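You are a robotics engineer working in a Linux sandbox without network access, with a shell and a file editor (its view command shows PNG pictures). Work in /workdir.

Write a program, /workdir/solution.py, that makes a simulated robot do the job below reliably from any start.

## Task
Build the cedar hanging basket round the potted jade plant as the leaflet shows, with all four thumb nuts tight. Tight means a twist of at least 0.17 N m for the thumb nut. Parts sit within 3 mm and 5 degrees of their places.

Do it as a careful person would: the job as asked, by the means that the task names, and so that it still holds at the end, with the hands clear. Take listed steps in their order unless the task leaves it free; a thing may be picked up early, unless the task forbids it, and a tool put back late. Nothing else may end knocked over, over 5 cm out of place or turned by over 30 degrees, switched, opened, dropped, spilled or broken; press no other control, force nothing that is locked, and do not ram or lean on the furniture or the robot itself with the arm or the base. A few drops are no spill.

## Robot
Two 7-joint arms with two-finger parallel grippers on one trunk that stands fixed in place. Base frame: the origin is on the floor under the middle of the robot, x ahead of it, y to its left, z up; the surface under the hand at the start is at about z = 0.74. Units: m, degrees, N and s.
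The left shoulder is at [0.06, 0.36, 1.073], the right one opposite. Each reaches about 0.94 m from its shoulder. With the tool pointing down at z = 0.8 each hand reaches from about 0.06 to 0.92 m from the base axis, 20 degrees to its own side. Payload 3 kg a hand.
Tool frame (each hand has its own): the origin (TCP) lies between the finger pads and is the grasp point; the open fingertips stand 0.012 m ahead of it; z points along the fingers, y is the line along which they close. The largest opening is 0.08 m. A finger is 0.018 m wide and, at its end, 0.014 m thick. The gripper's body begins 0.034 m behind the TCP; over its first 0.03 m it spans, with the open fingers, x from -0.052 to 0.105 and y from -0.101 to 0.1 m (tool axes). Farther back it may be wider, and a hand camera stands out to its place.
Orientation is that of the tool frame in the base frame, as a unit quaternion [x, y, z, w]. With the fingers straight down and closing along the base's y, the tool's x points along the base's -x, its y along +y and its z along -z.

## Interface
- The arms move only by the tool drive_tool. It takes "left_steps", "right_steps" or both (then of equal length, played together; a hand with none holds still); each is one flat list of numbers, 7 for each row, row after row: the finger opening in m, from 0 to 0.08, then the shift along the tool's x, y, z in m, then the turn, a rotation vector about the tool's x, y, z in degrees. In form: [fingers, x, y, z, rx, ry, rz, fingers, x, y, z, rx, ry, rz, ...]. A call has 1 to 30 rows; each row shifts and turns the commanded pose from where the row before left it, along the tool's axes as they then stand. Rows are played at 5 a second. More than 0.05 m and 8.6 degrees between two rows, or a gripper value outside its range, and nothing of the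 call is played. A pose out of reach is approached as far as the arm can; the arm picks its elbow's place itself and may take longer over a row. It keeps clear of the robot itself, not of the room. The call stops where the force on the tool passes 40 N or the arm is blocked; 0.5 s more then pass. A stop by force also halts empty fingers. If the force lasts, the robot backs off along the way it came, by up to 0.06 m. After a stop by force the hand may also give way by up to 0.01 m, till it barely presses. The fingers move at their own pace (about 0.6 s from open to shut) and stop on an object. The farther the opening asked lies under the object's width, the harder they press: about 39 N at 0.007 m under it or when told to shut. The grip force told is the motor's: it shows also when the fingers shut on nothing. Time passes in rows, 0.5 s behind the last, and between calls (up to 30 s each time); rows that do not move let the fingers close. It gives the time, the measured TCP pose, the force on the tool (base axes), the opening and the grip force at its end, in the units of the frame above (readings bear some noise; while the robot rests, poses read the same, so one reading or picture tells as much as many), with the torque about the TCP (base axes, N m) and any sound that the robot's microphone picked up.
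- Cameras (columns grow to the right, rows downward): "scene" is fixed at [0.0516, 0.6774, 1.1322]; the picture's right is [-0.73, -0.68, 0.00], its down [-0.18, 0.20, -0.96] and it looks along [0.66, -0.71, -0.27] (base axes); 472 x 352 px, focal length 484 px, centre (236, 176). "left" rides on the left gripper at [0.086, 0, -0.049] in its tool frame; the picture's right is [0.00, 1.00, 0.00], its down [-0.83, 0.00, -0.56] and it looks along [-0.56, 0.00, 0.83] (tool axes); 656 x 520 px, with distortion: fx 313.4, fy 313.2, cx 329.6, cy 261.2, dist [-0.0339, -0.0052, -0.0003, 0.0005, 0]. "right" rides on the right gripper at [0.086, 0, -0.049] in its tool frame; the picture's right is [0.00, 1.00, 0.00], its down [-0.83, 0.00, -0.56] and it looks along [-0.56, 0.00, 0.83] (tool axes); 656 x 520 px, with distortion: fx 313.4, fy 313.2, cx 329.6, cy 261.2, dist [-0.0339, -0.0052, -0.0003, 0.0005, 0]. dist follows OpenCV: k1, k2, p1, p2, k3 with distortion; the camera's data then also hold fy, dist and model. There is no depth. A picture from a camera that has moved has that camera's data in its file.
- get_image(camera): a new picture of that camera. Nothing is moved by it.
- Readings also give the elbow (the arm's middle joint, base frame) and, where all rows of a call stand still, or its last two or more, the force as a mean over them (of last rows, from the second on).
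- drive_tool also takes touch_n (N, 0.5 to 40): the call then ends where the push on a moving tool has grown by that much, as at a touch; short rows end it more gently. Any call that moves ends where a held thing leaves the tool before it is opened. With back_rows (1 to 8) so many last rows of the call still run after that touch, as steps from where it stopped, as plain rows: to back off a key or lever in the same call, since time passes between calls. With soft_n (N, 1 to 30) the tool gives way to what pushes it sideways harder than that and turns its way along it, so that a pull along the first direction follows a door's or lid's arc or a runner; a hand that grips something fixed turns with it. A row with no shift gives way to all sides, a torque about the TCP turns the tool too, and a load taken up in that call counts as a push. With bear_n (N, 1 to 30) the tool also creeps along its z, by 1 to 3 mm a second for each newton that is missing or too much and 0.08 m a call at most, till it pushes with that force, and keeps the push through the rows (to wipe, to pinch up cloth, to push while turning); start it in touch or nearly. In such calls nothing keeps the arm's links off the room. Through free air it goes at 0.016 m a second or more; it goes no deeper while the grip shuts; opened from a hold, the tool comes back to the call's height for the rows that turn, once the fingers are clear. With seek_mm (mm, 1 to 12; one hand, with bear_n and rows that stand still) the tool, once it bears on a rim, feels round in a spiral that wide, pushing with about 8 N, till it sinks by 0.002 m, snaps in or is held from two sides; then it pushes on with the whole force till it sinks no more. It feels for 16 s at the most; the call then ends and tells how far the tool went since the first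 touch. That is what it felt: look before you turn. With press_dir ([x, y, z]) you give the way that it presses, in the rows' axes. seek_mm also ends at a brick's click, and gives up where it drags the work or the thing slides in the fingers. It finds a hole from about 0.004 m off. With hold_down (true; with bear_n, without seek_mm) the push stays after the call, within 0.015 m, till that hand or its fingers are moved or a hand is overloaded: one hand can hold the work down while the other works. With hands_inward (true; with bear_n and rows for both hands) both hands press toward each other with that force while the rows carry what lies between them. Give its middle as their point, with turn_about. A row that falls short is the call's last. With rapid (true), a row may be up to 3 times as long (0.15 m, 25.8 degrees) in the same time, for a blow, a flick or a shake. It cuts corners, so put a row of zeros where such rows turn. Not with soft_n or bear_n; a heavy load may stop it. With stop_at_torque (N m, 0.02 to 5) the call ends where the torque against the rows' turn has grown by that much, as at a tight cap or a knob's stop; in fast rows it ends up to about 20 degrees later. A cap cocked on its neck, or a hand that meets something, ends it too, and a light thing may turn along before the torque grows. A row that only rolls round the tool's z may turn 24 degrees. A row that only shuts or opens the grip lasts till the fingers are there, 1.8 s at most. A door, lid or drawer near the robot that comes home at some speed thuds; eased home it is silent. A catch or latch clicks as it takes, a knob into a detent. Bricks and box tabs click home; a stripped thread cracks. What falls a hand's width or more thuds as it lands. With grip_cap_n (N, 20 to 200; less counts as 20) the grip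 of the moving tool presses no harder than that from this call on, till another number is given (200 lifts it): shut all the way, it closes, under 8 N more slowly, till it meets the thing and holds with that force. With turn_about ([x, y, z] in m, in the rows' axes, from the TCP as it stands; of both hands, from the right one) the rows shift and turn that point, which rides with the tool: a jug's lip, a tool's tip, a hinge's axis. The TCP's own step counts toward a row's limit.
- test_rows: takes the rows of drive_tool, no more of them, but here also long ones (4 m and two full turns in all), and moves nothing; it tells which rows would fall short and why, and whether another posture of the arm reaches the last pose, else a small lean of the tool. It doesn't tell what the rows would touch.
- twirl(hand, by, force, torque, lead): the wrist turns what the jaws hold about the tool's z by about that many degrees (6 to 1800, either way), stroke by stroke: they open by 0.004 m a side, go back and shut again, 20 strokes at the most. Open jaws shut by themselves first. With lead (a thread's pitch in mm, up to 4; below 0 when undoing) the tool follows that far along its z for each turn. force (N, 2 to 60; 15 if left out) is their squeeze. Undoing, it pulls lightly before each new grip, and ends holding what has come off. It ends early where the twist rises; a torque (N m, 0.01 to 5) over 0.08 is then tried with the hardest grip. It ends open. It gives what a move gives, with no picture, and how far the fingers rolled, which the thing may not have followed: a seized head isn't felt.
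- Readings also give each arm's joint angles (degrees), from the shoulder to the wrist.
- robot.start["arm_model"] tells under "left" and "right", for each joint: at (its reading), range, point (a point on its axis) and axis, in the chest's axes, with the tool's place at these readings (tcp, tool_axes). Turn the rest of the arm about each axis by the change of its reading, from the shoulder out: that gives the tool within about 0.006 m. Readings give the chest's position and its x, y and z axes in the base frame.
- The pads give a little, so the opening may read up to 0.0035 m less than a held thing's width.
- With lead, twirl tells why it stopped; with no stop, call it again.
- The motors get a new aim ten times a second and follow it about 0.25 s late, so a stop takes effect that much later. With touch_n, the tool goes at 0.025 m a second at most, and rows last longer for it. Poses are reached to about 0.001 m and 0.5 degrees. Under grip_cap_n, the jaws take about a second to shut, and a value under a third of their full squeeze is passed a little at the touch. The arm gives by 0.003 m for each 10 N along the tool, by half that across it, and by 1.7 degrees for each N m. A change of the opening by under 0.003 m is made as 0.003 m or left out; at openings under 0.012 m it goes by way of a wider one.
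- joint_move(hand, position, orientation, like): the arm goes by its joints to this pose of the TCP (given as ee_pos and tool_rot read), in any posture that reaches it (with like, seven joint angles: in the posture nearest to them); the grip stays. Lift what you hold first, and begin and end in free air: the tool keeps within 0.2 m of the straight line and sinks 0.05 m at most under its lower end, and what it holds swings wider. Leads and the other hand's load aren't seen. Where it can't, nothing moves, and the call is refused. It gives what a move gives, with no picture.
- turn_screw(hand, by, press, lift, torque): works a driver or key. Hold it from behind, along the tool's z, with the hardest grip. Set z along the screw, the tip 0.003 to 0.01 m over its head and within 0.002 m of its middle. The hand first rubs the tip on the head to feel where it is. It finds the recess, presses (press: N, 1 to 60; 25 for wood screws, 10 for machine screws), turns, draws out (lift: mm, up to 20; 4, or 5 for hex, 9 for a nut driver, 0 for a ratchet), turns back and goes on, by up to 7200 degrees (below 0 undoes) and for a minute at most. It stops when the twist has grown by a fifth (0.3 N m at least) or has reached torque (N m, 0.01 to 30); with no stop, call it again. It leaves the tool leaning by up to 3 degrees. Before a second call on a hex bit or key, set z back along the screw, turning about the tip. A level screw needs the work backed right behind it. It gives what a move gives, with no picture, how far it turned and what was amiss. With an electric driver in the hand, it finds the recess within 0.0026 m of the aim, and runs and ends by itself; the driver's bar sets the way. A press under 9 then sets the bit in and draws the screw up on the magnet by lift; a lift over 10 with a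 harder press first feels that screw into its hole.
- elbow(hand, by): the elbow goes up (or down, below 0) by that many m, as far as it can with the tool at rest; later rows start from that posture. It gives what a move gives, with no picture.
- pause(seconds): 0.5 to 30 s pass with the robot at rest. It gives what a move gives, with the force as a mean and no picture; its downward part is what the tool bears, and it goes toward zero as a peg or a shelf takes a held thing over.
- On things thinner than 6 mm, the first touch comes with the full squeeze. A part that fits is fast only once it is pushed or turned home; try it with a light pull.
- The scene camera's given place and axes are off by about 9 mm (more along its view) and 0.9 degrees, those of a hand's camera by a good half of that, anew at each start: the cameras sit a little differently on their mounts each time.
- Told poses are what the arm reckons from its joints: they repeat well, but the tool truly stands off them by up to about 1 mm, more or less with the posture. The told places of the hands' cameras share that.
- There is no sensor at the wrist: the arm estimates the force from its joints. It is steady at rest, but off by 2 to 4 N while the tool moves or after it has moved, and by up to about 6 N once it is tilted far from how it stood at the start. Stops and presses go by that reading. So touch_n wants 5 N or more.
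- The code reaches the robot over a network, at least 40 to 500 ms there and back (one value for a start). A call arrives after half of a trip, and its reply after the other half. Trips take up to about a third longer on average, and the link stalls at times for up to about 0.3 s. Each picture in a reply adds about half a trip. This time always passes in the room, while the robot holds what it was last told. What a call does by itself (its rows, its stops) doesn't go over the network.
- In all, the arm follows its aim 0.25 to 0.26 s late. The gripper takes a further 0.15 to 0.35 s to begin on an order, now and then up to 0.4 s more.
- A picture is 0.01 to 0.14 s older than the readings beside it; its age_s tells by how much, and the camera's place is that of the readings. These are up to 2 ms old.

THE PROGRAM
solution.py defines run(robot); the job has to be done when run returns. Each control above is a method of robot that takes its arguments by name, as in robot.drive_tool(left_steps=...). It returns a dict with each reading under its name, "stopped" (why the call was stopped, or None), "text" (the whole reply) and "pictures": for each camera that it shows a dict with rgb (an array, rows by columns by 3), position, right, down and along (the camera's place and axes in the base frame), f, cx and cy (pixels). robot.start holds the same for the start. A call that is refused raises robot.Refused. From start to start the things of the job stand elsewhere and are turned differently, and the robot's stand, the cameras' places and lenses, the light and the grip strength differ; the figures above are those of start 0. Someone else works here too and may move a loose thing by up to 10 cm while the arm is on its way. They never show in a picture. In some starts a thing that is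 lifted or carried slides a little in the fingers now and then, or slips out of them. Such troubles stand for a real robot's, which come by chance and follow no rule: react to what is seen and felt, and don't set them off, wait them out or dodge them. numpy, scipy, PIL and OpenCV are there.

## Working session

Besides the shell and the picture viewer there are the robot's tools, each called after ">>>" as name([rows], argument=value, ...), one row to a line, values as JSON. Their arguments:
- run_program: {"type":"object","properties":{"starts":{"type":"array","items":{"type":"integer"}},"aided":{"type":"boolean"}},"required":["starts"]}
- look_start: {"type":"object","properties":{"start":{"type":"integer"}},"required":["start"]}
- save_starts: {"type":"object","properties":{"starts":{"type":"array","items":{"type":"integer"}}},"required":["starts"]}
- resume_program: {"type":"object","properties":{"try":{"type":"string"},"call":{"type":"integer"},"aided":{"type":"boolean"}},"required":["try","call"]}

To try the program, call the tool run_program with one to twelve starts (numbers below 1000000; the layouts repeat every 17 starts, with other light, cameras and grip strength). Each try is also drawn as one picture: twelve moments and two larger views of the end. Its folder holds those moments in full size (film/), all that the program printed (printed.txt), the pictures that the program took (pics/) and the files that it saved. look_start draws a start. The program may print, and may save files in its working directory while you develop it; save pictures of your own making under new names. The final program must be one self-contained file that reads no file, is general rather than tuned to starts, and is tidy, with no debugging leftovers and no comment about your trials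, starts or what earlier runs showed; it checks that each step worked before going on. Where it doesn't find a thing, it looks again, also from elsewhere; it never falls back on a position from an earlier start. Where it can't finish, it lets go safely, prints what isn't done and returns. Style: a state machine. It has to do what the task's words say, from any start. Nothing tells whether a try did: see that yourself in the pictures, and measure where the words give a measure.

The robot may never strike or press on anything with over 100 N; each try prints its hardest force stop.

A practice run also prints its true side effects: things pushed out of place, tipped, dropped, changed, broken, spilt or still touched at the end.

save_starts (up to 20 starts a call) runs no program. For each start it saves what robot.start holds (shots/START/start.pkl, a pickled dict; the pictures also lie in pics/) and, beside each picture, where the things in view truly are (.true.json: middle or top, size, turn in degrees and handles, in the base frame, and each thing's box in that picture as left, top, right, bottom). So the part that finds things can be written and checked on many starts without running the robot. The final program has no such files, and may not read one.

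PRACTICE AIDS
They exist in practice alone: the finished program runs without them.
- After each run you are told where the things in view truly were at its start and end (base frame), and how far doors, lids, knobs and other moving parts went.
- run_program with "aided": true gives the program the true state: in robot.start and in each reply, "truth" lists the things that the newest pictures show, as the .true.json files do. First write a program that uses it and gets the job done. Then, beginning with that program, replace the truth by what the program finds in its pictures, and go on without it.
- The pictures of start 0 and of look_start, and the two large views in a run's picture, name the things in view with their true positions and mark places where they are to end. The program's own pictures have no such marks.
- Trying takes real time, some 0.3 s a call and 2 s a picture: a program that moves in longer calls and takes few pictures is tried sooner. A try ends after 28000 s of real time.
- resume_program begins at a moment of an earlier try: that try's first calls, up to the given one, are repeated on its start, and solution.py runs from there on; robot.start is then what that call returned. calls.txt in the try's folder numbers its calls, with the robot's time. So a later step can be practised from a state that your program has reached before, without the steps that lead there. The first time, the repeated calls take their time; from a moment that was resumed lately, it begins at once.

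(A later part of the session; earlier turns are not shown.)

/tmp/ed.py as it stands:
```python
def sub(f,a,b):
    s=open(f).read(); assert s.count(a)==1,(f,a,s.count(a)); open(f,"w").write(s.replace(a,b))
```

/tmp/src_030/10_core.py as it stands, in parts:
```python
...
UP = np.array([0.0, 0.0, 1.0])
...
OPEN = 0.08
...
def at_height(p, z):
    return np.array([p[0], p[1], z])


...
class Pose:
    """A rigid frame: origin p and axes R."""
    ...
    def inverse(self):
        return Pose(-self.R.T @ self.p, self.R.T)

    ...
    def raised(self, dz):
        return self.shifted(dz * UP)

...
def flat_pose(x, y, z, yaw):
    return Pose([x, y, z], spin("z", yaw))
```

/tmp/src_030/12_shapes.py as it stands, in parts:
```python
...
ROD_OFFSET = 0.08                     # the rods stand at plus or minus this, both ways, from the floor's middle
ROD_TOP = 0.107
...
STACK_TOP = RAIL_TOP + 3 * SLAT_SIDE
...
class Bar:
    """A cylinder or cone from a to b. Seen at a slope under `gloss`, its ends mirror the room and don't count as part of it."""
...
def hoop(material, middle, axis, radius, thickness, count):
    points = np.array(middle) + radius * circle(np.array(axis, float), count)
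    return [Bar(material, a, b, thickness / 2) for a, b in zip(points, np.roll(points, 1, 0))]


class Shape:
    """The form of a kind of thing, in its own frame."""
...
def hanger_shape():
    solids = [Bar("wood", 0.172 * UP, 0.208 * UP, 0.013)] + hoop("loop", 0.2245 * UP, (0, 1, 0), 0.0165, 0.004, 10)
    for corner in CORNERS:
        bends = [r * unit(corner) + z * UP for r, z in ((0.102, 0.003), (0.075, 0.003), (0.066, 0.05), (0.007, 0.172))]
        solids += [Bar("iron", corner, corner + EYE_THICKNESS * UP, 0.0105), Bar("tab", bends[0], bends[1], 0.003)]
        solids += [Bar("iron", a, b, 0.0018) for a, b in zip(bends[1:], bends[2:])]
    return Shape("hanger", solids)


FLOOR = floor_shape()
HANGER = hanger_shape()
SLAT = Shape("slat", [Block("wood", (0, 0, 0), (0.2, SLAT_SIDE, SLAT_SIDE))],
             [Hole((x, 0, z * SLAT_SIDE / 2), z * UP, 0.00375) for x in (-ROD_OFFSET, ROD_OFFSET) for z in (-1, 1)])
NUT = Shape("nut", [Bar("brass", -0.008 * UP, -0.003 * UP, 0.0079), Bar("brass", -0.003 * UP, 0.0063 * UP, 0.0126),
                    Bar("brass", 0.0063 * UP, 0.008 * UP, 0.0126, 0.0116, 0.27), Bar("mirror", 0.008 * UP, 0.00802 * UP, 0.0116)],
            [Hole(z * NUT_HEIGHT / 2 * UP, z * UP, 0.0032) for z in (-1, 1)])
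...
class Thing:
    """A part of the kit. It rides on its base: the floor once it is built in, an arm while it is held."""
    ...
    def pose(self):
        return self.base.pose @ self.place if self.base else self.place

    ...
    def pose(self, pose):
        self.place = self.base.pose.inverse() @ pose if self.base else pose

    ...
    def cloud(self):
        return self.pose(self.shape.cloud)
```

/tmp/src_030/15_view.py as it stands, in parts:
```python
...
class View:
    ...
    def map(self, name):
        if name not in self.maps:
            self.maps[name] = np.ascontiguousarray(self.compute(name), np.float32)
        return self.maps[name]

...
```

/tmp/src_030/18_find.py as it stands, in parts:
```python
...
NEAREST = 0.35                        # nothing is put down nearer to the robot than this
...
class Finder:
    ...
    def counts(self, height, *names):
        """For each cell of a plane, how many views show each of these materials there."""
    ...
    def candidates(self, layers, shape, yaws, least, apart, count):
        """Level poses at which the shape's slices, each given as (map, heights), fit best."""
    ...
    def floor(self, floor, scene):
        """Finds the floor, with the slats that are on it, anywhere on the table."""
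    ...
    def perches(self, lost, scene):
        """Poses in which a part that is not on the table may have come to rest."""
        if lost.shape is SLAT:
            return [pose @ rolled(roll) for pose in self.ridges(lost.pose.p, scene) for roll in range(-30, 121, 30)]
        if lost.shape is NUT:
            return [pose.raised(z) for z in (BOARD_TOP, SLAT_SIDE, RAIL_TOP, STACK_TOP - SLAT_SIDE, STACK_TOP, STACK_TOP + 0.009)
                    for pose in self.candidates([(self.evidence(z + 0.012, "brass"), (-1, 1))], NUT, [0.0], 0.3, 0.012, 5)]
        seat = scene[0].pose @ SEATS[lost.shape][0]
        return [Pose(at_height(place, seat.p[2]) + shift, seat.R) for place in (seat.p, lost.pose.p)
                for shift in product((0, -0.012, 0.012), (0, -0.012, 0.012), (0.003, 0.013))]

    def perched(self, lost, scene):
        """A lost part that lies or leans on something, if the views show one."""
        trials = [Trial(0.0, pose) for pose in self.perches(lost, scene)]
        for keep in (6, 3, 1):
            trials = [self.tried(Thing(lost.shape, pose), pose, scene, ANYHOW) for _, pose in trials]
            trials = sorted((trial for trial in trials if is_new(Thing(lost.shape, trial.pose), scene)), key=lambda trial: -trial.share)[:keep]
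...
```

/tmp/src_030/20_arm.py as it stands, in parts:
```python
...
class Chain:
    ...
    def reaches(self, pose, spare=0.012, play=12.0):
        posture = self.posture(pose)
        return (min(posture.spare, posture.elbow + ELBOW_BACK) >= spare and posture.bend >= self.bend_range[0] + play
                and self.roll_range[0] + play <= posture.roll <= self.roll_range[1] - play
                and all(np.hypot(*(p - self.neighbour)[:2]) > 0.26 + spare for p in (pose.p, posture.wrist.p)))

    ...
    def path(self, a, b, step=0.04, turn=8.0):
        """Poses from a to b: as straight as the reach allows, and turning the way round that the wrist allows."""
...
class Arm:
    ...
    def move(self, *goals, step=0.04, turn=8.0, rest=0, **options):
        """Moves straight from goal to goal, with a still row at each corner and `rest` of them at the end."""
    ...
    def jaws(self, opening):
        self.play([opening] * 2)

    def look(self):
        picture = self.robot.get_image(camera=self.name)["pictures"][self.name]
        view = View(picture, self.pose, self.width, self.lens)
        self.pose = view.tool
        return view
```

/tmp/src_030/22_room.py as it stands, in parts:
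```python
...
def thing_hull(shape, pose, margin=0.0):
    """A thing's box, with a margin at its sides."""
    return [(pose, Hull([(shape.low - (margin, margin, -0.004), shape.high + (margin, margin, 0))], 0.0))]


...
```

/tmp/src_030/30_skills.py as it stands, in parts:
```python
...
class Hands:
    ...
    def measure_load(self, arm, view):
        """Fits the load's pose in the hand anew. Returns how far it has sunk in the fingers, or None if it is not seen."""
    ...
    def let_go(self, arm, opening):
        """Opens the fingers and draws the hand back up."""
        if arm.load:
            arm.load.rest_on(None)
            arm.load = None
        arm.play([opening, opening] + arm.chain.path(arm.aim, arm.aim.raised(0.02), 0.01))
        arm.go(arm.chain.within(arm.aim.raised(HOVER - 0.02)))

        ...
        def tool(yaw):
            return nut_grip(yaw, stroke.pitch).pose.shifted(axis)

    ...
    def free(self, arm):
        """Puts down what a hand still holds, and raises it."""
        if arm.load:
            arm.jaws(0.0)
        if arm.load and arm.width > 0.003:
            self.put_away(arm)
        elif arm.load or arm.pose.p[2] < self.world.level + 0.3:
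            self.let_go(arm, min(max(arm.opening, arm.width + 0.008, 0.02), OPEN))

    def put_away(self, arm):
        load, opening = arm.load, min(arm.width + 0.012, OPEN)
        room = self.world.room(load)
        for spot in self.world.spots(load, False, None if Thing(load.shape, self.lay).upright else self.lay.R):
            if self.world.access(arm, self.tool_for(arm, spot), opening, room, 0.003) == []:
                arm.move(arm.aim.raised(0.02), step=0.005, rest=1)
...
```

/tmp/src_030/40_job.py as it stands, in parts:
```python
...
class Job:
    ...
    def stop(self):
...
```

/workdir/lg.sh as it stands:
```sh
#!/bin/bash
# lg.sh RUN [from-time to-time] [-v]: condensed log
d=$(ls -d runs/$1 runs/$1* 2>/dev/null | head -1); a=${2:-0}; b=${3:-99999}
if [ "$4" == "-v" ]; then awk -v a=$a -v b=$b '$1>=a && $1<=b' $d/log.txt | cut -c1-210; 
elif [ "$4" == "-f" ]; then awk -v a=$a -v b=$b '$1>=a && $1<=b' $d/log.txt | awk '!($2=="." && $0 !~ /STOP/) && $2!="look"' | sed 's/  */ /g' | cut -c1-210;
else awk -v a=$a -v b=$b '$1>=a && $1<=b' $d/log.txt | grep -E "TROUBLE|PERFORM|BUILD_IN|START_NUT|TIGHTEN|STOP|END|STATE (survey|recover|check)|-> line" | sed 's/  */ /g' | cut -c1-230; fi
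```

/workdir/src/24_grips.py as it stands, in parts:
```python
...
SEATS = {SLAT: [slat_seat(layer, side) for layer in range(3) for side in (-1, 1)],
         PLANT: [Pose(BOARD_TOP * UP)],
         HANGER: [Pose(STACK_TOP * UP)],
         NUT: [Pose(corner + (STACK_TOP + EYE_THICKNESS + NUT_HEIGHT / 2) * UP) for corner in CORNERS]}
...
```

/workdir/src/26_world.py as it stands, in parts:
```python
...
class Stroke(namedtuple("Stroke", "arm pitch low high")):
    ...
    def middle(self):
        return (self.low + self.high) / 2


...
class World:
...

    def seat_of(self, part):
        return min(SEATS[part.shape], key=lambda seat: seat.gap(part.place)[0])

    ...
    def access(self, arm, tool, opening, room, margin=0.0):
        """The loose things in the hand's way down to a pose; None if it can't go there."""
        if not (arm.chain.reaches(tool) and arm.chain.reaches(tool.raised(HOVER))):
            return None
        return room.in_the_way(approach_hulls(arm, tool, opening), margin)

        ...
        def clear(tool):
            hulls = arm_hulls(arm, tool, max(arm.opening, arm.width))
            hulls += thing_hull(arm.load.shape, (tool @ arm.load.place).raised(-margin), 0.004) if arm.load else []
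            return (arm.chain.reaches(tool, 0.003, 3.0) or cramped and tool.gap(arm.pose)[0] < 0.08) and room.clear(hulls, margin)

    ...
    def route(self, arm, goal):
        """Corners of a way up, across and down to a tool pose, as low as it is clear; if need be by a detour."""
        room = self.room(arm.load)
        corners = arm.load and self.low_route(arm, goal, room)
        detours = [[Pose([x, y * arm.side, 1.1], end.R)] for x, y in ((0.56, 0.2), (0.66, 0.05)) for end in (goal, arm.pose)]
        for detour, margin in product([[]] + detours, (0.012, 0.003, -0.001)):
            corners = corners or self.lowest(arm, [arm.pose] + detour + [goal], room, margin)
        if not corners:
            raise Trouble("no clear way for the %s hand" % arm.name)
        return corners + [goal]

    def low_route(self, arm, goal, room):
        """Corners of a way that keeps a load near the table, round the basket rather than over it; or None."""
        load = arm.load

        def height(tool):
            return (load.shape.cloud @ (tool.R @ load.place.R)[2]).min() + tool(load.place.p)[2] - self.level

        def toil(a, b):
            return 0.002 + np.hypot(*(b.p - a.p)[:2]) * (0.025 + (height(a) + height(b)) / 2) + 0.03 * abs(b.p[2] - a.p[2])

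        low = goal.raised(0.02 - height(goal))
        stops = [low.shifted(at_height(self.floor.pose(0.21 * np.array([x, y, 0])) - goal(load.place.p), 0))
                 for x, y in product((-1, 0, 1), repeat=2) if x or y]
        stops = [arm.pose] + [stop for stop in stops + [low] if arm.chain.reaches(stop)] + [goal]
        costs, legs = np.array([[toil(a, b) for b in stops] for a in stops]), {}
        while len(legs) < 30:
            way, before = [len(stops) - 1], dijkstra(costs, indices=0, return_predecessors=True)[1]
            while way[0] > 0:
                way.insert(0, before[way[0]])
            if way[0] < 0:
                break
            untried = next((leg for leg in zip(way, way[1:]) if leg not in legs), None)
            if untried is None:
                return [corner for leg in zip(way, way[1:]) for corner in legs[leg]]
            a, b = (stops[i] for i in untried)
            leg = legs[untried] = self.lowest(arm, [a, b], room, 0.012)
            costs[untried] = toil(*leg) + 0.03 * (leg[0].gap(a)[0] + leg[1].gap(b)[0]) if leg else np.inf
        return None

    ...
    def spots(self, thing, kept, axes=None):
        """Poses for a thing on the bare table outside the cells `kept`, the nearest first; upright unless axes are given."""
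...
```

```bash
cd /workdir; ./lg.sh 030_start2 | tail -60 | cut -c1-200; cat src/24_grips.py
```

```text
 917.6 STATE recover call 509
 921.8 . 512 l [ 0.66 -0.0329 0.8458] yaw -120.2 tilt 20.1 F [-0.4 -0.1 0.6] Tz 0.23 w 0.0235 g29 q [ 24 46 6 85 20 52 -104] el 0.02 STOP stopped in row 5 (left hand): the force on the tool passed its
 921.8 TROUBLE the left hand was stopped: stopped in row 5 (left hand): the force on the tool passed its limit at 40 N (the readings are from after the stop); the commanded pose is now the measured on
 921.8 STATE recover call 512
 926.1 . 515 l [ 0.6623 -0.034 0.8449] yaw -120.6 tilt 20.4 F [-4.4 2.4 5.4] Tz 0.21 w 0.0235 g29 q [ 24 46 7 84 20 51 -104] el 0.02 STOP stopped in row 5 (left hand): the force on the tool passed its
 926.1 TROUBLE the left hand was stopped: stopped in row 5 (left hand): the force on the tool passed its limit at 40 N (the readings are from after the stop); the commanded pose is now the measured on
 926.1 STATE recover call 515
 930.3 . 518 l [ 0.6628 -0.0334 0.8447] yaw -120.6 tilt 20.5 F [-1.8 1. 1.8] Tz 0.25 w 0.0235 g29 q [ 23 47 8 84 19 51 -104] el 0.02 STOP stopped in row 5 (left hand): the force on the tool passed its
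 930.3 TROUBLE the left hand was stopped: stopped in row 5 (left hand): the force on the tool passed its limit at 40 N (the readings are from after the stop); the commanded pose is now the measured on
 930.3 STATE recover call 518
 934.4 . 521 l [ 0.6628 -0.0339 0.8459] yaw -120.5 tilt 20.4 F [-0.7 1.4 3.2] Tz 0.30 w 0.0235 g29 q [ 23 47 8 84 19 51 -104] el 0.02 STOP stopped in row 5 (left hand): the force on the tool passed it
 934.4 TROUBLE the left hand was stopped: stopped in row 5 (left hand): the force on the tool passed its limit at 40 N (the readings are from after the stop); the commanded pose is now the measured on
 934.4 STATE recover call 521
 938.6 . 524 l [ 0.6616 -0.034 0.8445] yaw -120.4 tilt 20.5 F [-0.7 1.4 2.4] Tz 0.20 w 0.0235 g29 q [ 23 47 8 84 19 51 -104] el 0.02 STOP stopped in row 5 (left hand): the force on the tool passed its
 938.6 TROUBLE the left hand was stopped: stopped in row 5 (left hand): the force on the tool passed its limit at 40 N (the readings are from after the stop); the commanded pose is now the measured on
 938.6 STATE recover call 524
 942.7 . 527 l [ 0.6605 -0.0353 0.8456] yaw -120.3 tilt 20.3 F [-1.9 -0.2 0.1] Tz 0.20 w 0.0235 g29 q [ 23 46 8 84 18 51 -103] el 0.02 STOP stopped in row 4 (left hand): the force on the tool passed i
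 942.7 TROUBLE the left hand was stopped: stopped in row 4 (left hand): the force on the tool passed its limit at 40 N (the readings are from after the stop); the commanded pose is now the measured on
 942.7 STATE recover call 527
 946.9 . 530 l [ 0.6611 -0.0347 0.8454] yaw -120.2 tilt 20.3 F [-0.2 -0.1 0.6] Tz 0.17 w 0.0235 g29 q [ 23 47 9 84 18 51 -103] el 0.02 STOP stopped in row 5 (left hand): the force on the tool passed i
 946.9 TROUBLE the left hand was stopped: stopped in row 5 (left hand): the force on the tool passed its limit at 40 N (the readings are from after the stop); the commanded pose is now the measured on
 946.9 STATE recover call 530
 951.2 . 533 l [ 0.6631 -0.0341 0.8445] yaw -120.6 tilt 20.7 F [-4.4 1.4 5.5] Tz 0.32 w 0.0235 g29 q [ 22 47 10 84 18 50 -104] el 0.02 STOP stopped in row 5 (left hand): the force on the tool passed i
 951.2 TROUBLE the left hand was stopped: stopped in row 5 (left hand): the force on the tool passed its limit at 45 N (the readings are from after the stop); the commanded pose is now the measured on
 951.2 STATE recover call 533
 955.3 . 536 l [ 0.6634 -0.0335 0.8462] yaw -120.6 tilt 20.0 F [-1.5 0.1 1. ] Tz 0.19 w 0.0235 g29 q [ 22 47 10 84 17 51 -103] el 0.02 STOP stopped in row 4 (left hand): the force on the tool passed i
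 955.3 TROUBLE the left hand was stopped: stopped in row 4 (left hand): the force on the tool passed its limit at 40 N (the readings are from after the stop); the commanded pose is now the measured on
 955.3 STATE recover call 536
 959.8 . 539 l [ 0.6649 -0.0337 0.8444] yaw -120.6 tilt 20.5 F [-3.3 -0.1 5.3] Tz 0.19 w 0.0238 g28 q [ 21 47 11 84 17 51 -103] el 0.03 STOP stopped in row 5 (left hand): the force on the tool passed 
 959.8 TROUBLE the left hand was stopped: stopped in row 5 (left hand): the force on the tool passed its limit at 57 N (the readings are from after the stop); the commanded pose is now the measured on
 959.8 STATE recover call 539
 964.1 . 542 l [ 0.6652 -0.0338 0.8442] yaw -120.8 tilt 20.8 F [-3.8 -0.1 3.4] Tz 0.24 w 0.0238 g29 q [ 20 47 11 84 16 50 -103] el 0.03 STOP stopped in row 5 (left hand): the force on the tool passed 
 964.1 TROUBLE the left hand was stopped: stopped in row 5 (left hand): the force on the tool passed its limit at 43 N (the readings are from after the stop); the commanded pose is now the measured on
 964.1 STATE recover call 542
 968.4 . 545 l [ 0.666 -0.0334 0.8443] yaw -120.8 tilt 21.1 F [-1.9 -0.1 3.6] Tz 0.27 w 0.0238 g29 q [ 20 47 12 84 16 50 -103] el 0.03 STOP stopped in row 5 (left hand): the force on the tool passed i
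 968.4 TROUBLE the left hand was stopped: stopped in row 5 (left hand): the force on the tool passed its limit at 60 N (the readings are from after the stop); the commanded pose is now the measured on
 968.4 STATE recover call 545
 972.6 . 548 l [ 0.6658 -0.0337 0.8442] yaw -120.6 tilt 20.5 F [-1.7 1.4 2.8] Tz 0.20 w 0.0238 g29 q [ 20 47 12 84 15 50 -102] el 0.03 STOP stopped in row 5 (left hand): the force on the tool passed i
 972.6 TROUBLE the left hand was stopped: stopped in row 5 (left hand): the force on the tool passed its limit at 40 N (the readings are from after the stop); the commanded pose is now the measured on
 972.6 STATE recover call 548
 976.8 . 551 l [ 0.6657 -0.0345 0.8445] yaw -120.6 tilt 20.6 F [-2. 1.1 3.8] Tz 0.33 w 0.0238 g29 q [ 20 47 12 84 15 50 -102] el 0.03 STOP stopped in row 5 (left hand): the force on the tool passed it
 976.8 TROUBLE the left hand was stopped: stopped in row 5 (left hand): the force on the tool passed its limit at 40 N (the readings are from after the stop); the commanded pose is now the measured on
 976.8 STATE recover call 551
 980.9 . 554 l [ 0.6654 -0.0344 0.8443] yaw -120.5 tilt 20.5 F [-0.7 -0.3 1.5] Tz 0.20 w 0.0238 g29 q [ 19 47 13 84 15 50 -102] el 0.03 STOP stopped in row 5 (left hand): the force on the tool passed 
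 980.9 TROUBLE the left hand was stopped: stopped in row 5 (left hand): the force on the tool passed its limit at 40 N (the readings are from after the stop); the commanded pose is now the measured on
 980.9 STATE recover call 554
 985.2 . 557 l [ 0.6662 -0.0339 0.8442] yaw -120.5 tilt 20.6 F [-4. 0.6 4.9] Tz 0.14 w 0.0238 g29 q [ 19 47 13 84 14 49 -102] el 0.03 STOP stopped in row 5 (left hand): the force on the tool passed it
 985.2 TROUBLE the left hand was stopped: stopped in row 5 (left hand): the force on the tool passed its limit at 43 N (the readings are from after the stop); the commanded pose is now the measured on
 985.2 STATE recover call 557
 989.3 . 560 l [ 0.6658 -0.034 0.8442] yaw -120.4 tilt 20.8 F [-0.5 0.4 3.3] Tz 0.32 w 0.0238 g29 q [ 19 48 14 84 14 50 -102] el 0.03 STOP stopped in row 5 (left hand): the force on the tool passed it
 989.3 TROUBLE the left hand was stopped: stopped in row 5 (left hand): the force on the tool passed its limit at 40 N (the readings are from after the stop); the commanded pose is now the measured on
 989.3 STATE recover call 560
 993.8 . 563 l [ 0.667 -0.034 0.8441] yaw -120.4 tilt 20.7 F [-2.9 1.3 4.6] Tz 0.22 w 0.0238 g30 q [ 18 48 14 84 14 50 -101] el 0.03 STOP stopped in row 5 (left hand): the force on the tool passed its
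 993.8 TROUBLE the left hand was stopped: stopped in row 5 (left hand): the force on the tool passed its limit at 57 N (the readings are from after the stop); the commanded pose is now the measured on
 993.8 STATE recover call 563
 998.0 . 566 l [ 0.6673 -0.0337 0.8445] yaw -120.6 tilt 20.5 F [-2. -0.4 3.9] Tz 0.12 w 0.0238 g29 q [ 18 48 14 84 13 49 -101] el 0.04 STOP stopped in row 5 (left hand): the force on the tool passed i
 998.0 TROUBLE the left hand was stopped: stopped in row 5 (left hand): the force on the tool passed its limit at 40 N (the readings are from after the stop); the commanded pose is now the measured on
 1002.4 . 569 l [ 0.6682 -0.0341 0.8439] yaw -120.7 tilt 20.4 F [-3.2 -0.4 3.9] Tz 0.23 w 0.0238 g29 q [ 18 48 15 84 13 48 -101] el 0.04 STOP stopped in row 5 (left hand): the force on the tool passed
 1002.4 TROUBLE the left hand was stopped: stopped in row 5 (left hand): the force on the tool passed its limit at 46 N (the readings are from after the stop); the commanded pose is now the measured o
 1002.4 END cpu 86


# ---------------------------------------------------------------- seats and ways to take hold

HOVER = 0.06                          # the hand looks from this far above a grip
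NUT_PITCHES = (-14, -20, -26)         # at a nut the hand leans away from the hanger by one of these
NUT_WIDTH, NUT_OPENING, ROD_WIDTH = 0.0245, 0.035, 0.0055
THREAD_LENGTH = 0.006                 # a nut drops onto its rod till it stands this far above its seat


def slat_seat(layer, side):
    turn = spin("z", 90 * (layer % 2))
    return Pose(turn @ (0, side * ROD_OFFSET, RAIL_TOP + (layer + 0.5) * SLAT_SIDE), turn)


# Where the parts belong in the floor's frame, in the leaflet's order.
SEATS = {SLAT: [slat_seat(layer, side) for layer in range(3) for side in (-1, 1)],
         PLANT: [Pose(BOARD_TOP * UP)],
         HANGER: [Pose(STACK_TOP * UP)],
         NUT: [Pose(corner + (STACK_TOP + EYE_THICKNESS + NUT_HEIGHT / 2) * UP) for corner in CORNERS]}


class Use(Enum):
    BUILD = "held so that it can be built in"
    CARRY = "held so that it can be put elsewhere"
    SLIDE = "gripped and slid over the table"
    TUG = "gripped by a rod and drawn over the table"
    RAKE = "drawn nearer by the fingertips behind it"


# The tool's pose in the thing's frame, the opening on the way there, the width once shut, and a cost.
Grip = namedtuple("Grip", "use pose opening width cost")


def slat_grips():
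    for yaw, pitch, along, opening in product((0, 180), (15, 0, 30), (0, 0.03, -0.03, 0.06, -0.06, -0.08), (0.032, 0.025)):
        use = Use.BUILD if pitch == 15 and along == 0 else Use.CARRY
        pose = Pose((along - 0.004) * heading(yaw) + 0.0065 * UP, tool_axes(yaw, pitch))
        yield Grip(use, pose, opening, SLAT_SIDE, 3 * abs(along) + abs(pitch - 15) / 150 - 10 * opening)
    for yaw, pitch, along in product((90, 270), (35, -30, 45), (0, 0.03, -0.03, 0.055, -0.055, 0.08, -0.08)):
        axes = tool_axes(yaw + 180 * (pitch < 0), pitch)
        edge = np.array([along, 0, SLAT_SIDE / 2]) - SLAT_SIDE / 2 * heading(yaw)
        pose = Pose(edge + axes @ (0.0115 * np.sign(pitch), 0, -0.004), axes)
        yield Grip(Use.RAKE, pose, float(np.clip(0.16 - 2 * abs(along), 0.0, 0.06)), None, 6 * abs(along))


def nut_grip(yaw, pitch):
    use = Use.BUILD if pitch in NUT_PITCHES else Use.CARRY
    return Grip(use, Pose(0.009 * UP, tool_axes(yaw, pitch)), NUT_OPENING, NUT_WIDTH, abs(pitch) / 100)


def nut_grips():
    return [nut_grip(yaw, pitch) for yaw, pitch in product(range(0, 360, 20), NUT_PITCHES + (20, 45))]


def plant_grips():
    for yaw, pitch in product((90, 270), (0, 12)):
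        yield Grip(Use.BUILD, Pose(0.129 * UP, tool_axes(yaw, pitch)), 0.04, 0.0165, pitch / 50)


def hanger_grips():
    for yaw, pitch in product((0, 180), (0, 12, 24)):
        axes = tool_axes(yaw, pitch)
        yield Grip(Use.BUILD, Pose(0.2245 * UP - 0.009 * axes[:, 2], axes), 0.03, 0.0046, pitch / 100)
    for yaw, pitch in product(range(0, 360, 15), (50, 60)):
        yield Grip(Use.CARRY, Pose(0.195 * UP, tool_axes(yaw, pitch)), 0.06, 0.026, pitch / 100)


def bar_grips(bar):
    """Grips for sliding the basket by one of its rails or slats, given by its pose in the floor's frame."""
    for yaw, along, pitch in product((0, 180), (0, 0.03, 0.045, -0.045), (0, 15)):
        pose = bar @ Pose(along * heading(yaw) + 0.0105 * UP, tool_axes(yaw, pitch))
        yield Grip(Use.SLIDE, pose, 0.032, SLAT_SIDE, abs(along) + pitch / 100)


def fitting(shape, grips):
    """Those grips in which the hand clears the thing itself."""
    room = Room([], shape.cloud, shape.low[2])
    return [grip for grip in grips if room.clear(hand_hulls(grip.pose, grip.opening))]


GRIPS = {shape: fitting(shape, grips()) for shape, grips in
         ((SLAT, slat_grips), (NUT, nut_grips), (PLANT, plant_grips), (HANGER, hanger_grips))}


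# A part with the axes `before` is taken, and swung about the fingers' closing line till it has the axes `after`.
# A swing that does not help it upright only takes it to a better place.
Swing = namedtuple("Swing", "before grip after helps")


def make_swing(before, point, yaw, pitches, opening, width):
    """The TCP is at `point` from the part's origin, in the base's axes, and the hand's pitch goes from one value to another."""
    start, end = (tool_axes(yaw, pitch) for pitch in pitches)
    grip = Grip(Use.CARRY, Pose(before.T @ point, before.T @ start), opening, width, 0.0)
    return Swing(before, grip, end @ start.T @ before, pitches[0] != pitches[1])


def slat_swings():
    """A slat on its side is stood on end, taken by its other two faces and laid down."""
    for (start, end), yaw in product(((45, -45), (-15, 75), (30, -60)), (0, 180)):
        point = 0.085 * heading(yaw) + 0.0068 * UP
        on_side, flat = (make_swing(axes, point, yaw + 180 * (start < 0), (start, end), 0.036, SLAT_SIDE)
                         for axes in (spin("x", 90), np.eye(3)))
        yield on_side
        yield Swing(flat.after, flat.grip._replace(opening=0.045), flat.before, True)


def nut_swings():
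    """A nut on its side is swung till it falls upright; one upside down, till it falls on its side."""
    swings = []
    for tilt, turn in [(tilt, 0) for tilt in NUT_TILTS] + [(180, turn) for turn in range(0, 180, 30)]:
        pose = lying(NUT, spin("y", tilt) @ spin("z", turn), np.zeros(3), 0.0)
        point = pose(0.007 * UP * (1 if tilt < 180 else -1))
        point = at_height(point, max(point[2], 0.0168)) - pose.p
        for yaw, pitches in product((0, 180), product((45, 20, 0, -30), repeat=2)):
            swing = make_swing(pose.R, point, yaw, pitches, NUT_OPENING, NUT_WIDTH)
            rest = Pose(point, swing.after).tilt
            if rest < (26 if tilt < 180 else 110) or pitches[0] == pitches[1]:
                swings.append((not swing.helps, rest if swing.helps else abs(pitches[0]), swing))
    return [swing for *_, swing in sorted(swings, key=lambda entry: entry[:2])]


SWINGS = {SLAT: list(slat_swings()), NUT: nut_swings()}
```

```bash
cd /workdir; ./lg.sh 030_start2 870 918 -v | cut -c1-190 | tail -40; echo; ./lg.sh 030_start1 | tail -14 | cut -c1-200
```

```text
  898.1       fit nut [187] 0.73/70 by [-0.3  0.2  0.3] [ 0.  0. -0.] ERR [-0.2  0.4  0.2] yaw 3.0 tilt 0.0/0
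  898.1       fit nut [186, 187] 0.86/151 by [0.4 0.2 0.1] [ 0.  0. -0.] ERR [0.2 0.6 0.3] yaw 3.0 tilt 0.0/0
  899.6     . 495 l [0.6221 0.002  0.7571] yaw -120.0 tilt 19.9 F [-1.8 -0.7  0. ] Tz 0.26 w 0.0242 g29 q [  23   48    7   96   23   39 -111] el 0.02   
  901.8     . 496 l [0.6221 0.0014 0.7768] yaw -120.0 tilt 19.9 F [-1.   0.  -2.1] Tz 0.14 w 0.0242 g29 q [  24   46    6   97   24   41 -111] el 0.02   
  901.8   look 188 left
  901.8       fit nut held 0.88/34 by [ 0. -0.  0.] [-0. -0.  0.] ERR [ 0.4 -0.1  0. ] yaw 3.1 tilt 0.1/0
  901.8       fit nut held 0.74/35 by [0.4 0.5 8.3] [-1.2  0.7  0.1] ERR [0.7 0.4 0.2] yaw 3.1 tilt 1.4/0
  901.8       fit nut held 0.00/57 by [0. 0. 0.] [0. 0. 0.] ERR [  0.4  -0.1 -16. ] yaw 3.1 tilt 0.1/0
  901.8 LINE_UP 
  904.1     . 498 l [ 0.6517 -0.0471  0.8789] yaw -120.5 tilt 20.3 F [-0.2 -0.3 -0.5] Tz 0.04 w 0.0242 g29 q [  26   43    6   85   20   54 -102] el 0.01   
  904.1   look 189 left
  904.1       fit nut held 0.32/22 by [0.9 1.4 3.8] [ 4.2 -2.5  0. ] ERR [0.8 1.7 3.9] yaw 3.5 tilt 4.5/0
  904.1       fit nut held 0.71/34 by [0.4 0.8 8.2] [-0.7  0.5 -0. ] ERR [0.4 1.1 0.4] yaw 3.6 tilt 1.3/0
  904.1       fit nut held 0.00/70 by [-3.  -3.2 -2.8] [-5.4  3.8 -0.2] ERR [ -3.1  -2.9 -18.6] yaw 3.2 tilt 7.0/0
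  904.1       fit floor [189] 0.67/199 by [ 0.4 -1.1  0.3] [ 0.   0.  -0.2] ERR [0.1 0.3 0.5] yaw -0.5 tilt 0.0/0
  904.1       fit floor [189] 0.94/50 by [-0.3 -0.3 -0.1] [0. 0. 0.] ERR [-0.2 -0.   0.4] yaw -0.5 tilt 0.0/0
  906.8     . 500 l [ 0.5842 -0.0574  0.8674] yaw -120.3 tilt 18.7 F [-0.8  0.  -1.1] Tz 0.27 w 0.0242 g30 q [  30   35    5  100   22   46 -101] el 0.01   
  906.8   look 190 left
  906.8       fit nut held 0.76/34 by [-0.  -0.2 -0.1] [ 0.6 -0.3  0. ] ERR [0.9 0.9 0.9] yaw 2.7 tilt 1.0/1
  906.8       fit nut held 0.76/34 by [0.4 0.6 8.2] [ 0.3 -0.2  0.1] ERR [1.4 1.6 1.1] yaw 2.8 tilt 0.7/1
  906.8       fit nut held 0.22/59 by [ 0.9  1.1 -3.5] [ 3.9 -2.4  0. ] ERR [  1.9   2.1 -18.6] yaw 2.7 tilt 4.9/1
  906.8       fit floor [190] 0.67/212 by [-0.   0.1  0.1] [ 0.   0.  -0.2] ERR [-0.2  0.1  0.5] yaw -0.6 tilt 0.0/0
  906.8       fit floor [189, 190] 0.87/104 by [0.5 0.2 0.1] [0.  0.  0.2] ERR [0.3 0.3 0.6] yaw -0.4 tilt 0.0/0
  908.9     . 502 l [ 0.584  -0.0557  0.8676] yaw -120.3 tilt 20.0 F [-0.5 -0.1 -1.1] Tz 0.29 w 0.0242 g30 q [  29   35    6  100   23   46 -102] el 0.01   
  908.9   look 191 left
  908.9       fit nut held 0.82/34 by [-0.  -0.1 -0. ] [ 0.2 -0.2  0. ] ERR [0.6 0.3 1. ] yaw 2.8 tilt 0.1/0
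  908.9       fit nut held 0.00/15 by [0.2 0.9 3.1] [ 5.1 -2.9 -0. ] ERR [ 0.8  1.3 -3.8] yaw 2.6 tilt 5.6/0
  908.9       fit nut held 0.13/46 by [-0.2 -0.4 -3. ] [-0.1  0.   0. ] ERR [  0.4  -0.  -17.9] yaw 2.8 tilt 0.4/0
  908.9       fit floor [191] 0.61/211 by [-0.1 -0.  -0.1] [ 0.   0.  -0.2] ERR [0.2 0.3 0.5] yaw -0.6 tilt 0.0/0
  908.9       fit floor [189, 191] 0.79/104 by [1.  0.4 0.3] [0.  0.  0.3] ERR [1.2 0.7 0.8] yaw -0.3 tilt 0.0/0
  911.7     . 505 l [ 0.5848 -0.0545  0.8678] yaw -120.3 tilt 20.0 F [ 0.4 -0.3 -1.2] Tz 0.16 w 0.0238 g29 q [  29   35    6  100   23   46 -102] el 0.02 STOP FORCED drop  
  911.7 TROUBLE the left hand was stopped: FORCED drop | nuts:2365 start_nut:2154 line_up:2057 go:1118
  911.7 STATE recover call 505
  912.7     . 506 l [ 0.5847 -0.0544  0.8678] yaw -120.2 tilt 20.0 F [ 0.1 -0.2 -1.2] Tz 0.17 w 0.0238 g29 q [  29   35    6  100   23   46 -102] el 0.02   
  912.7 PUT_AWAY 
  914.5     . 507 l [ 0.5843 -0.0547  0.8855] yaw -120.2 tilt 20.1 F [-2.  -0.9 -6.6] Tz 0.12 w 0.0231 g29 q [  29   34    6  100   23   47 -102] el 0.01   
  916.5     . 508 l [ 0.6595 -0.03    0.884 ] yaw -120.2 tilt 20.1 F [-1.3  0.4 -0.9] Tz 0.20 w 0.0231 g29 q [  25   42    5   86   20   54 -104] el 0.01   
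  917.6     . 509 l [ 0.6619 -0.0331  0.846 ] yaw -120.2 tilt 20.1 F [-0.1  1.7  3.6] Tz 0.26 w 0.0235 g30 q [  25   46    6   84   20   52 -104] el 0.01 STOP stopped in row 3 (left hand): t
  917.6 TROUBLE the left hand was stopped: stopped in row 3 (left hand): the force on the tool passed its limit at 40 N (the readings are from after the stop); the commanded pose is now the 
  917.6 STATE recover call 509

 775.6 START_NUT right BUILD nut [ 0.4198 -0.3009 0.7469] yaw -0 -> [ 0.5977 -0.1927 0.8424] yaw -3 open 0.035
 807.7 -> line_up [-0.1 0.15 0. ]
 814.1 START_NUT left BUILD nut [0.5596 0.0518 0.7469] yaw -0 -> [ 0.5844 -0.0328 0.842 ] yaw 5 open 0.035
 838.9 -> line_up [-0.21 0.1 0. ]
 845.9 START_NUT left BUILD nut [0.4807 0.0598 0.7469] yaw -0 -> [ 0.4245 -0.0458 0.8417] yaw 19 open 0.035
 867.9 . 502 l [ 0.4267 -0.0469 0.8662] yaw -41.1 tilt 14.0 F [-0.1 1.7 -1.1] Tz 0.20 w 0.0 g28 q [ 76 18 -25 137 20 14 -6] el -0.05 STOP FORCED drop 
 867.9 TROUBLE the left hand was stopped: FORCED drop | nuts:2365 start_nut:2154 line_up:2057 go:1118
 867.9 STATE recover call 502
 872.4 STATE survey call 505
 941.9 TROUBLE not found: nut | survey:2316
 941.9 STATE recover call 550
 941.9 STATE survey call 550
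 1017.9 TROUBLE not found: nut | survey:2316
 1032.5 END cpu 84
```

```bash
cd /workdir; cat > /tmp/e1.py <<'EOF'
import sys; sys.path.insert(0,'/tmp')
from ed import sub
f="src/30_skills.py"
sub(f,'''        """Puts down what a hand still holds, and raises it."""
        if arm.load:
            arm.jaws(0.0)
        if arm.load and arm.width > 0.003:
            self.put_away(arm)
        elif arm.load or arm.pose.p[2] < self.world.level + 0.3:
            self.let_go(arm, min(max(arm.opening, arm.width + 0.008, 0.02), OPEN))

    def put_away(self, arm):
        load, opening = arm.load, min(arm.width + 0.012, OPEN)
        room = self.world.room(load)
        for spot in self.world.spots(load, False, None if Thing(load.shape, self.lay).upright else self.lay.R):
''','''        """Puts down what a hand still holds: on a free spot, or if that has failed, right where it is. Then raises the hand."""
        load, world = arm.load, self.world
        if load:
            arm.jaws(0.0)
            self.measure_load(arm, arm.look())
        if load and arm.width > 0.003 and not world.threaded(load):
            lay, self.lay = self.lay, None
            if lay:
                return self.put_away(arm, lay)
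            arm.move(arm.aim.raised(world.level - load.cloud[:, 2].min()), step=0.005, rest=1, touch_n=6)
        if load or arm.pose.p[2] < world.level + 0.3:
            self.let_go(arm, min(max(arm.opening, arm.width + 0.008, 0.02), OPEN))

    def put_away(self, arm, lay):
        load, opening = arm.load, min(arm.width + 0.012, OPEN)
        room = self.world.room(load)
        for spot in self.world.spots(load, False, None if Thing(load.shape, lay).upright else lay.R):
''')
f="src/26_world.py"
sub(f,'''    def seat_of(self, part):
''','''    def threaded(self, part):
        """Whether a part is a nut that has taken hold of a rod."""
        place = self.floor.pose.inverse()(part.pose.p)
        return part.shape is NUT and np.linalg.norm(np.abs(place[:2]) - ROD_OFFSET) < 0.005 and place[2] < ROD_TOP + 0.005

    def seat_of(self, part):
''')
sub(f,'''        stops = [arm.pose] + [stop for stop in stops + [low] if arm.chain.reaches(stop)] + [goal]
''','''        stops = [stop for stop in stops if stop(load.place.p)[0] > NEAREST + 0.02] + [low]
        stops = [arm.pose] + list(filter(arm.chain.reaches, stops)) + [goal]
''')
sub(f,'''        room = self.room(arm.load)
        return next((tool for tool in map(over.shifted, asides) if self.access(arm, tool, arm.width, room) == []
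                     and room.clear(thing_hull(arm.load.shape, tool @ arm.load.place))), over)
''','''        room = self.room(arm.load)
        tools = sorted(map(over.shifted, asides), key=lambda tool: tool(arm.load.place.p)[0] < NEAREST + 0.07)
        return next((tool for tool in tools if self.access(arm, tool, arm.width, room) == []
                     and room.clear(thing_hull(arm.load.shape, tool @ arm.load.place))), over)
''')
f="src/18_find.py"
sub(f,'''        seat = scene[0].pose @ SEATS[lost.shape][0]
        return [Pose(at_height(place, seat.p[2]) + shift, seat.R) for place in (seat.p, lost.pose.p)
                for shift in product((0, -0.012, 0.012), (0, -0.012, 0.012), (0.003, 0.013))]
''','''        seat = scene[0].pose @ SEATS[lost.shape][0]
        poses = [Pose(at_height(place, seat.p[2]) + shift, seat.R) for place in (seat.p, lost.pose.p)
                 for shift in product((0, -0.012, 0.012), (0, -0.012, 0.012), (0.003, 0.013))]
        if lost.shape is HANGER:
            wood, seen = self.counts(STACK_TOP + KNOB.middle[2], "wood", "open")
            poses += [flat_pose(*knob.p[:2], seat.p[2], lost.pose.yaw + turn) for turn in range(-40, 41, 10)
                      for knob in self.candidates([(wood / (seen + 1.5), (-1, 1))], KNOB, [0.0], 0.2, 0.03, 2)]
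        return poses
''')
f="src/12_shapes.py"
sub(f,'''    solids = [Bar("wood", 0.172 * UP, 0.208 * UP, 0.013)] + hoop("loop", 0.2245 * UP, (0, 1, 0), 0.0165, 0.004, 10)
''','''    solids = KNOB.solids + hoop("loop", 0.2245 * UP, (0, 1, 0), 0.0165, 0.004, 10)
''')
sub(f,'''HANGER = hanger_shape()
''','''KNOB = Shape("knob", [Bar("wood", 0.172 * UP, 0.208 * UP, 0.013)])
HANGER = hanger_shape()
''')
EOF
python3 /tmp/e1.py; ./mk.sh; python3 t_perch.py 030_start4 160; cat t_site3.py
```

```text
time 13.1 {}
hanger [ 0.5558 -0.1443  0.8318] 91 0 (array([-0., -0.,  0.]), 91.0, 0)
import dev
from dev import *
R=FakeRobot(0); arms=[Arm(R,h) for h in HANDS]
W=World(arms,0.74,[Thing(FLOOR,flat_pose(.5,0,.74,0))],None,np.empty((0,3)))
for yaw in (-15,-10,-5,0,5,10):
    print("yaw",yaw)
    for x in (.5,.54,.58,.62,.66):
        print("  x",x," ".join("%3d"%min(max(s.width for s in W.strokes(flat_pose(x,y,.74,yaw),seat)) for seat in SEATS[NUT]) for y in (-.16,-.12,-.08,-.04,0,.04,.08)))
```

```bash
cd /workdir; cat > /tmp/e1.py <<'EOF'
import sys; sys.path.insert(0,'/tmp')
from ed import sub
f="src/18_find.py"
sub(f,'''            poses += [flat_pose(*knob.p[:2], seat.p[2], lost.pose.yaw + turn) for turn in range(-40, 41, 10)
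                      for knob in self.candidates([(wood / (seen + 1.5), (-1, 1))], KNOB, [0.0], 0.2, 0.03, 2)]
''','''            knobs = self.candidates([(wood / (seen + 1.5), (-1, 1))], KNOB, [0.0], 0.2, 0.03, 2)
            poses += [flat_pose(*knob.p[:2], seat.p[2], lost.pose.yaw + turn) for knob in knobs for turn in range(-40, 41, 10)]
''')
EOF
python3 /tmp/e1.py; ./mk.sh; python3 t_site3.py; cat t_site5.py t_plan.py
```

```text
yaw -15
  x 0.5  80  84  80  75  70  80  85
  x 0.54  65  75  80  70  65  65  75
  x 0.58  60  55  60  75  65  60  65
  x 0.62  60  25  35  45  55  55  50
  x 0.66   0   0  10  20  30  30  40
yaw -10
  x 0.5  85  80  80  75  70  80  75
  x 0.54  70  80  85  80  75  70  75
  x 0.58  55  60  75  80  75  65  65
  x 0.62  55  40  50  55  70  60  60
  x 0.66   0  10  20  30  40  45  50
yaw -5
  x 0.5  85  75  80  80  85  75  80
  x 0.54  80  75  80  85  80  70  70
  x 0.58  65  70  80  85  80  70  65
  x 0.62  50  55  65  70  80  75  65
  x 0.66  10  20  35  45  50  55  60
yaw 0
  x 0.5  85  80  80  80  85  80  80
  x 0.54  80  80  70  85  85  85  70
  x 0.58  75  70  75  80  85  80  75
  x 0.62  55  65  70  80  80  80  70
  x 0.66  20  40  50  60  60  60  50
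yaw 5
  x 0.5  90  85  80  75  85  80  80
  x 0.54  85  80  70  70  80  85  80
  x 0.58  75  70  65  70  80  85  80
  x 0.62  60  60  65  75  80  70  65
  x 0.66  35  55  60  55  50  45  35
yaw 10
  x 0.5  90  85  75  80  70  75  80
  x 0.54  85  75  75  70  75  80  85
  x 0.58  70  70  65  65  75  80  75
  x 0.62  65  55  60  60  70  55  50
  x 0.66  40  45  50  45  40  30  20
from dev import *
R=FakeRobot(0); arms=[Arm(R,h) for h in HANDS]
W=World(arms,0.74,[Thing(FLOOR,flat_pose(.5,0,.74,0))],None,np.empty((0,3)))
for f in ((0.57,-0.06,-90),):
    F=flat_pose(f[0],f[1],.74,f[2]); print(f)
    room=Room([Thing(s,F@SEATS[s][0]) for s in (PLANT,HANGER)],np.empty((0,3)),0.74)
    for seat in SEATS[NUT]:
        for s in W.strokes(F,seat):
            if s.width>70:
                c=[]
                for yaw in np.linspace(s.low,s.high,9):
                    tool=Pose(F(seat.p)+0.009*UP,tool_axes(yaw,s.pitch))
                    c.append(room.gaps(hand_hulls(tool,0.035)[1:])[:2]+0.003)
                print("  ",F(seat.p)[:2],s.arm.name,s.pitch,"%.0f %.0f"%(s.low,s.high),*np.round(1000*np.array(c)).astype(int).T)
from dev import *
from t_find import draw
import time
SH={s.name:s for s in (FLOOR,SLAT,NUT,PLANT,HANGER)}
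def world_of(d):
    w=pickle.load(open(d+"/world.pkl","rb")); arms=[Arm(FakeRobot(),h) for h in HANDS]
    fixed=w["leaves"]; fixed=fixed[fixed[:,0]>0.5]
    return World(arms,w["level"],[Thing(SH[n],Pose(p,R)) for n,p,R in w["things"]],w["free"]&(GRID[...,0]>NEAREST),fixed)
FAILS=[]
def say(m,t): return "%s:%s%s(%.2f,%.2f)>(%.2f,%.2f)%s"%(m.arm.name[0],m.grip.use.name[0] if not t else "*",m.thing.shape.name[0],*m.thing.pose.p[:2],*m.goal.p[:2],"")
def simulate(W,out,verbose=True):
    site=None; ims=[]; slow=0
    for n in range(45):
        t=time.time(); shape=next((s for s in (SLAT,PLANT,HANGER,NUT) if W.loose(s)),None)
        if shape is None: break
        final=False
        m=None if W.built() else W.toward_site()
        if m:
            if m.thing is W.floor: out.append("[%.0f]"%m.goal.yaw); W.goal=None
            elif not W.goal: out.append("tidy")
        elif shape is NUT:
            seat,st=W.next_rod(); out.append("<%d>"%max(s.width for s in st))
            m,final=W.toward(W.loose(NUT),W.nut_goals(seat,st))
        else: m,final=W.toward(W.loose(shape),W.seat_goals(shape))
        dt=time.time()-t; slow+=dt
        out.append(say(m,final)+("{%.0fs}"%dt if dt>3 else ""))
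        for a in W.arms:
            if a is not m.arm: a.pose=a.parking
        a=m.arm; a.opening=a.width=m.grip.opening
        try:
            W.route(a,(m.thing.pose@m.grip.pose).raised(HOVER)); a.pose=(m.thing.pose@m.grip.pose).raised(0.02)
            if m.grip.use in (Use.BUILD,Use.CARRY):
                a.pose=m.thing.pose@m.grip.pose; m.thing.rest_on(a); a.load=m.thing
                W.route(a,(m.goal@m.grip.pose).raised(0.09 if final else 0.02))
        except Trouble as e: out.append("!!ROUTE%d"%(a.load is not None)); FAILS.append((a,a.pose,a.load,m))
        a.load=None; m.thing.base=None; m.thing.pose=m.goal; a.pose=(m.goal@m.grip.pose).raised(HOVER)
        if final: m.thing.rest_on(W.floor)
    print(n,"moves, plan %.0fs:"%slow," ".join(out) if verbose else "")
if __name__=="__main__":
    ims=[]
    print({s.name:[sum(g.use is u for g in G) for u in Use] for s,G in GRIPS.items()})
    for d in sorted(sum([glob.glob("runs/%s*" % a) for a in sys.argv[1:]], [])):
        print(d[-7:],end=" "); 
        out=[]; W=world_of(d)
        try: simulate(W,out)
        except Exception as e:
            print(" ".join(out),"\n   FAIL",repr(e)); pickle.dump([(t.shape.name,t.place.p,t.place.R,t.base is not None) for t in W.things],open("v/fail%s.pkl"%d.split("start")[1],"wb"))
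        ims.append(draw(W.things,W.free,W.fixed))
    mont(ims,min(3,len(ims)),"v/m.png")
```

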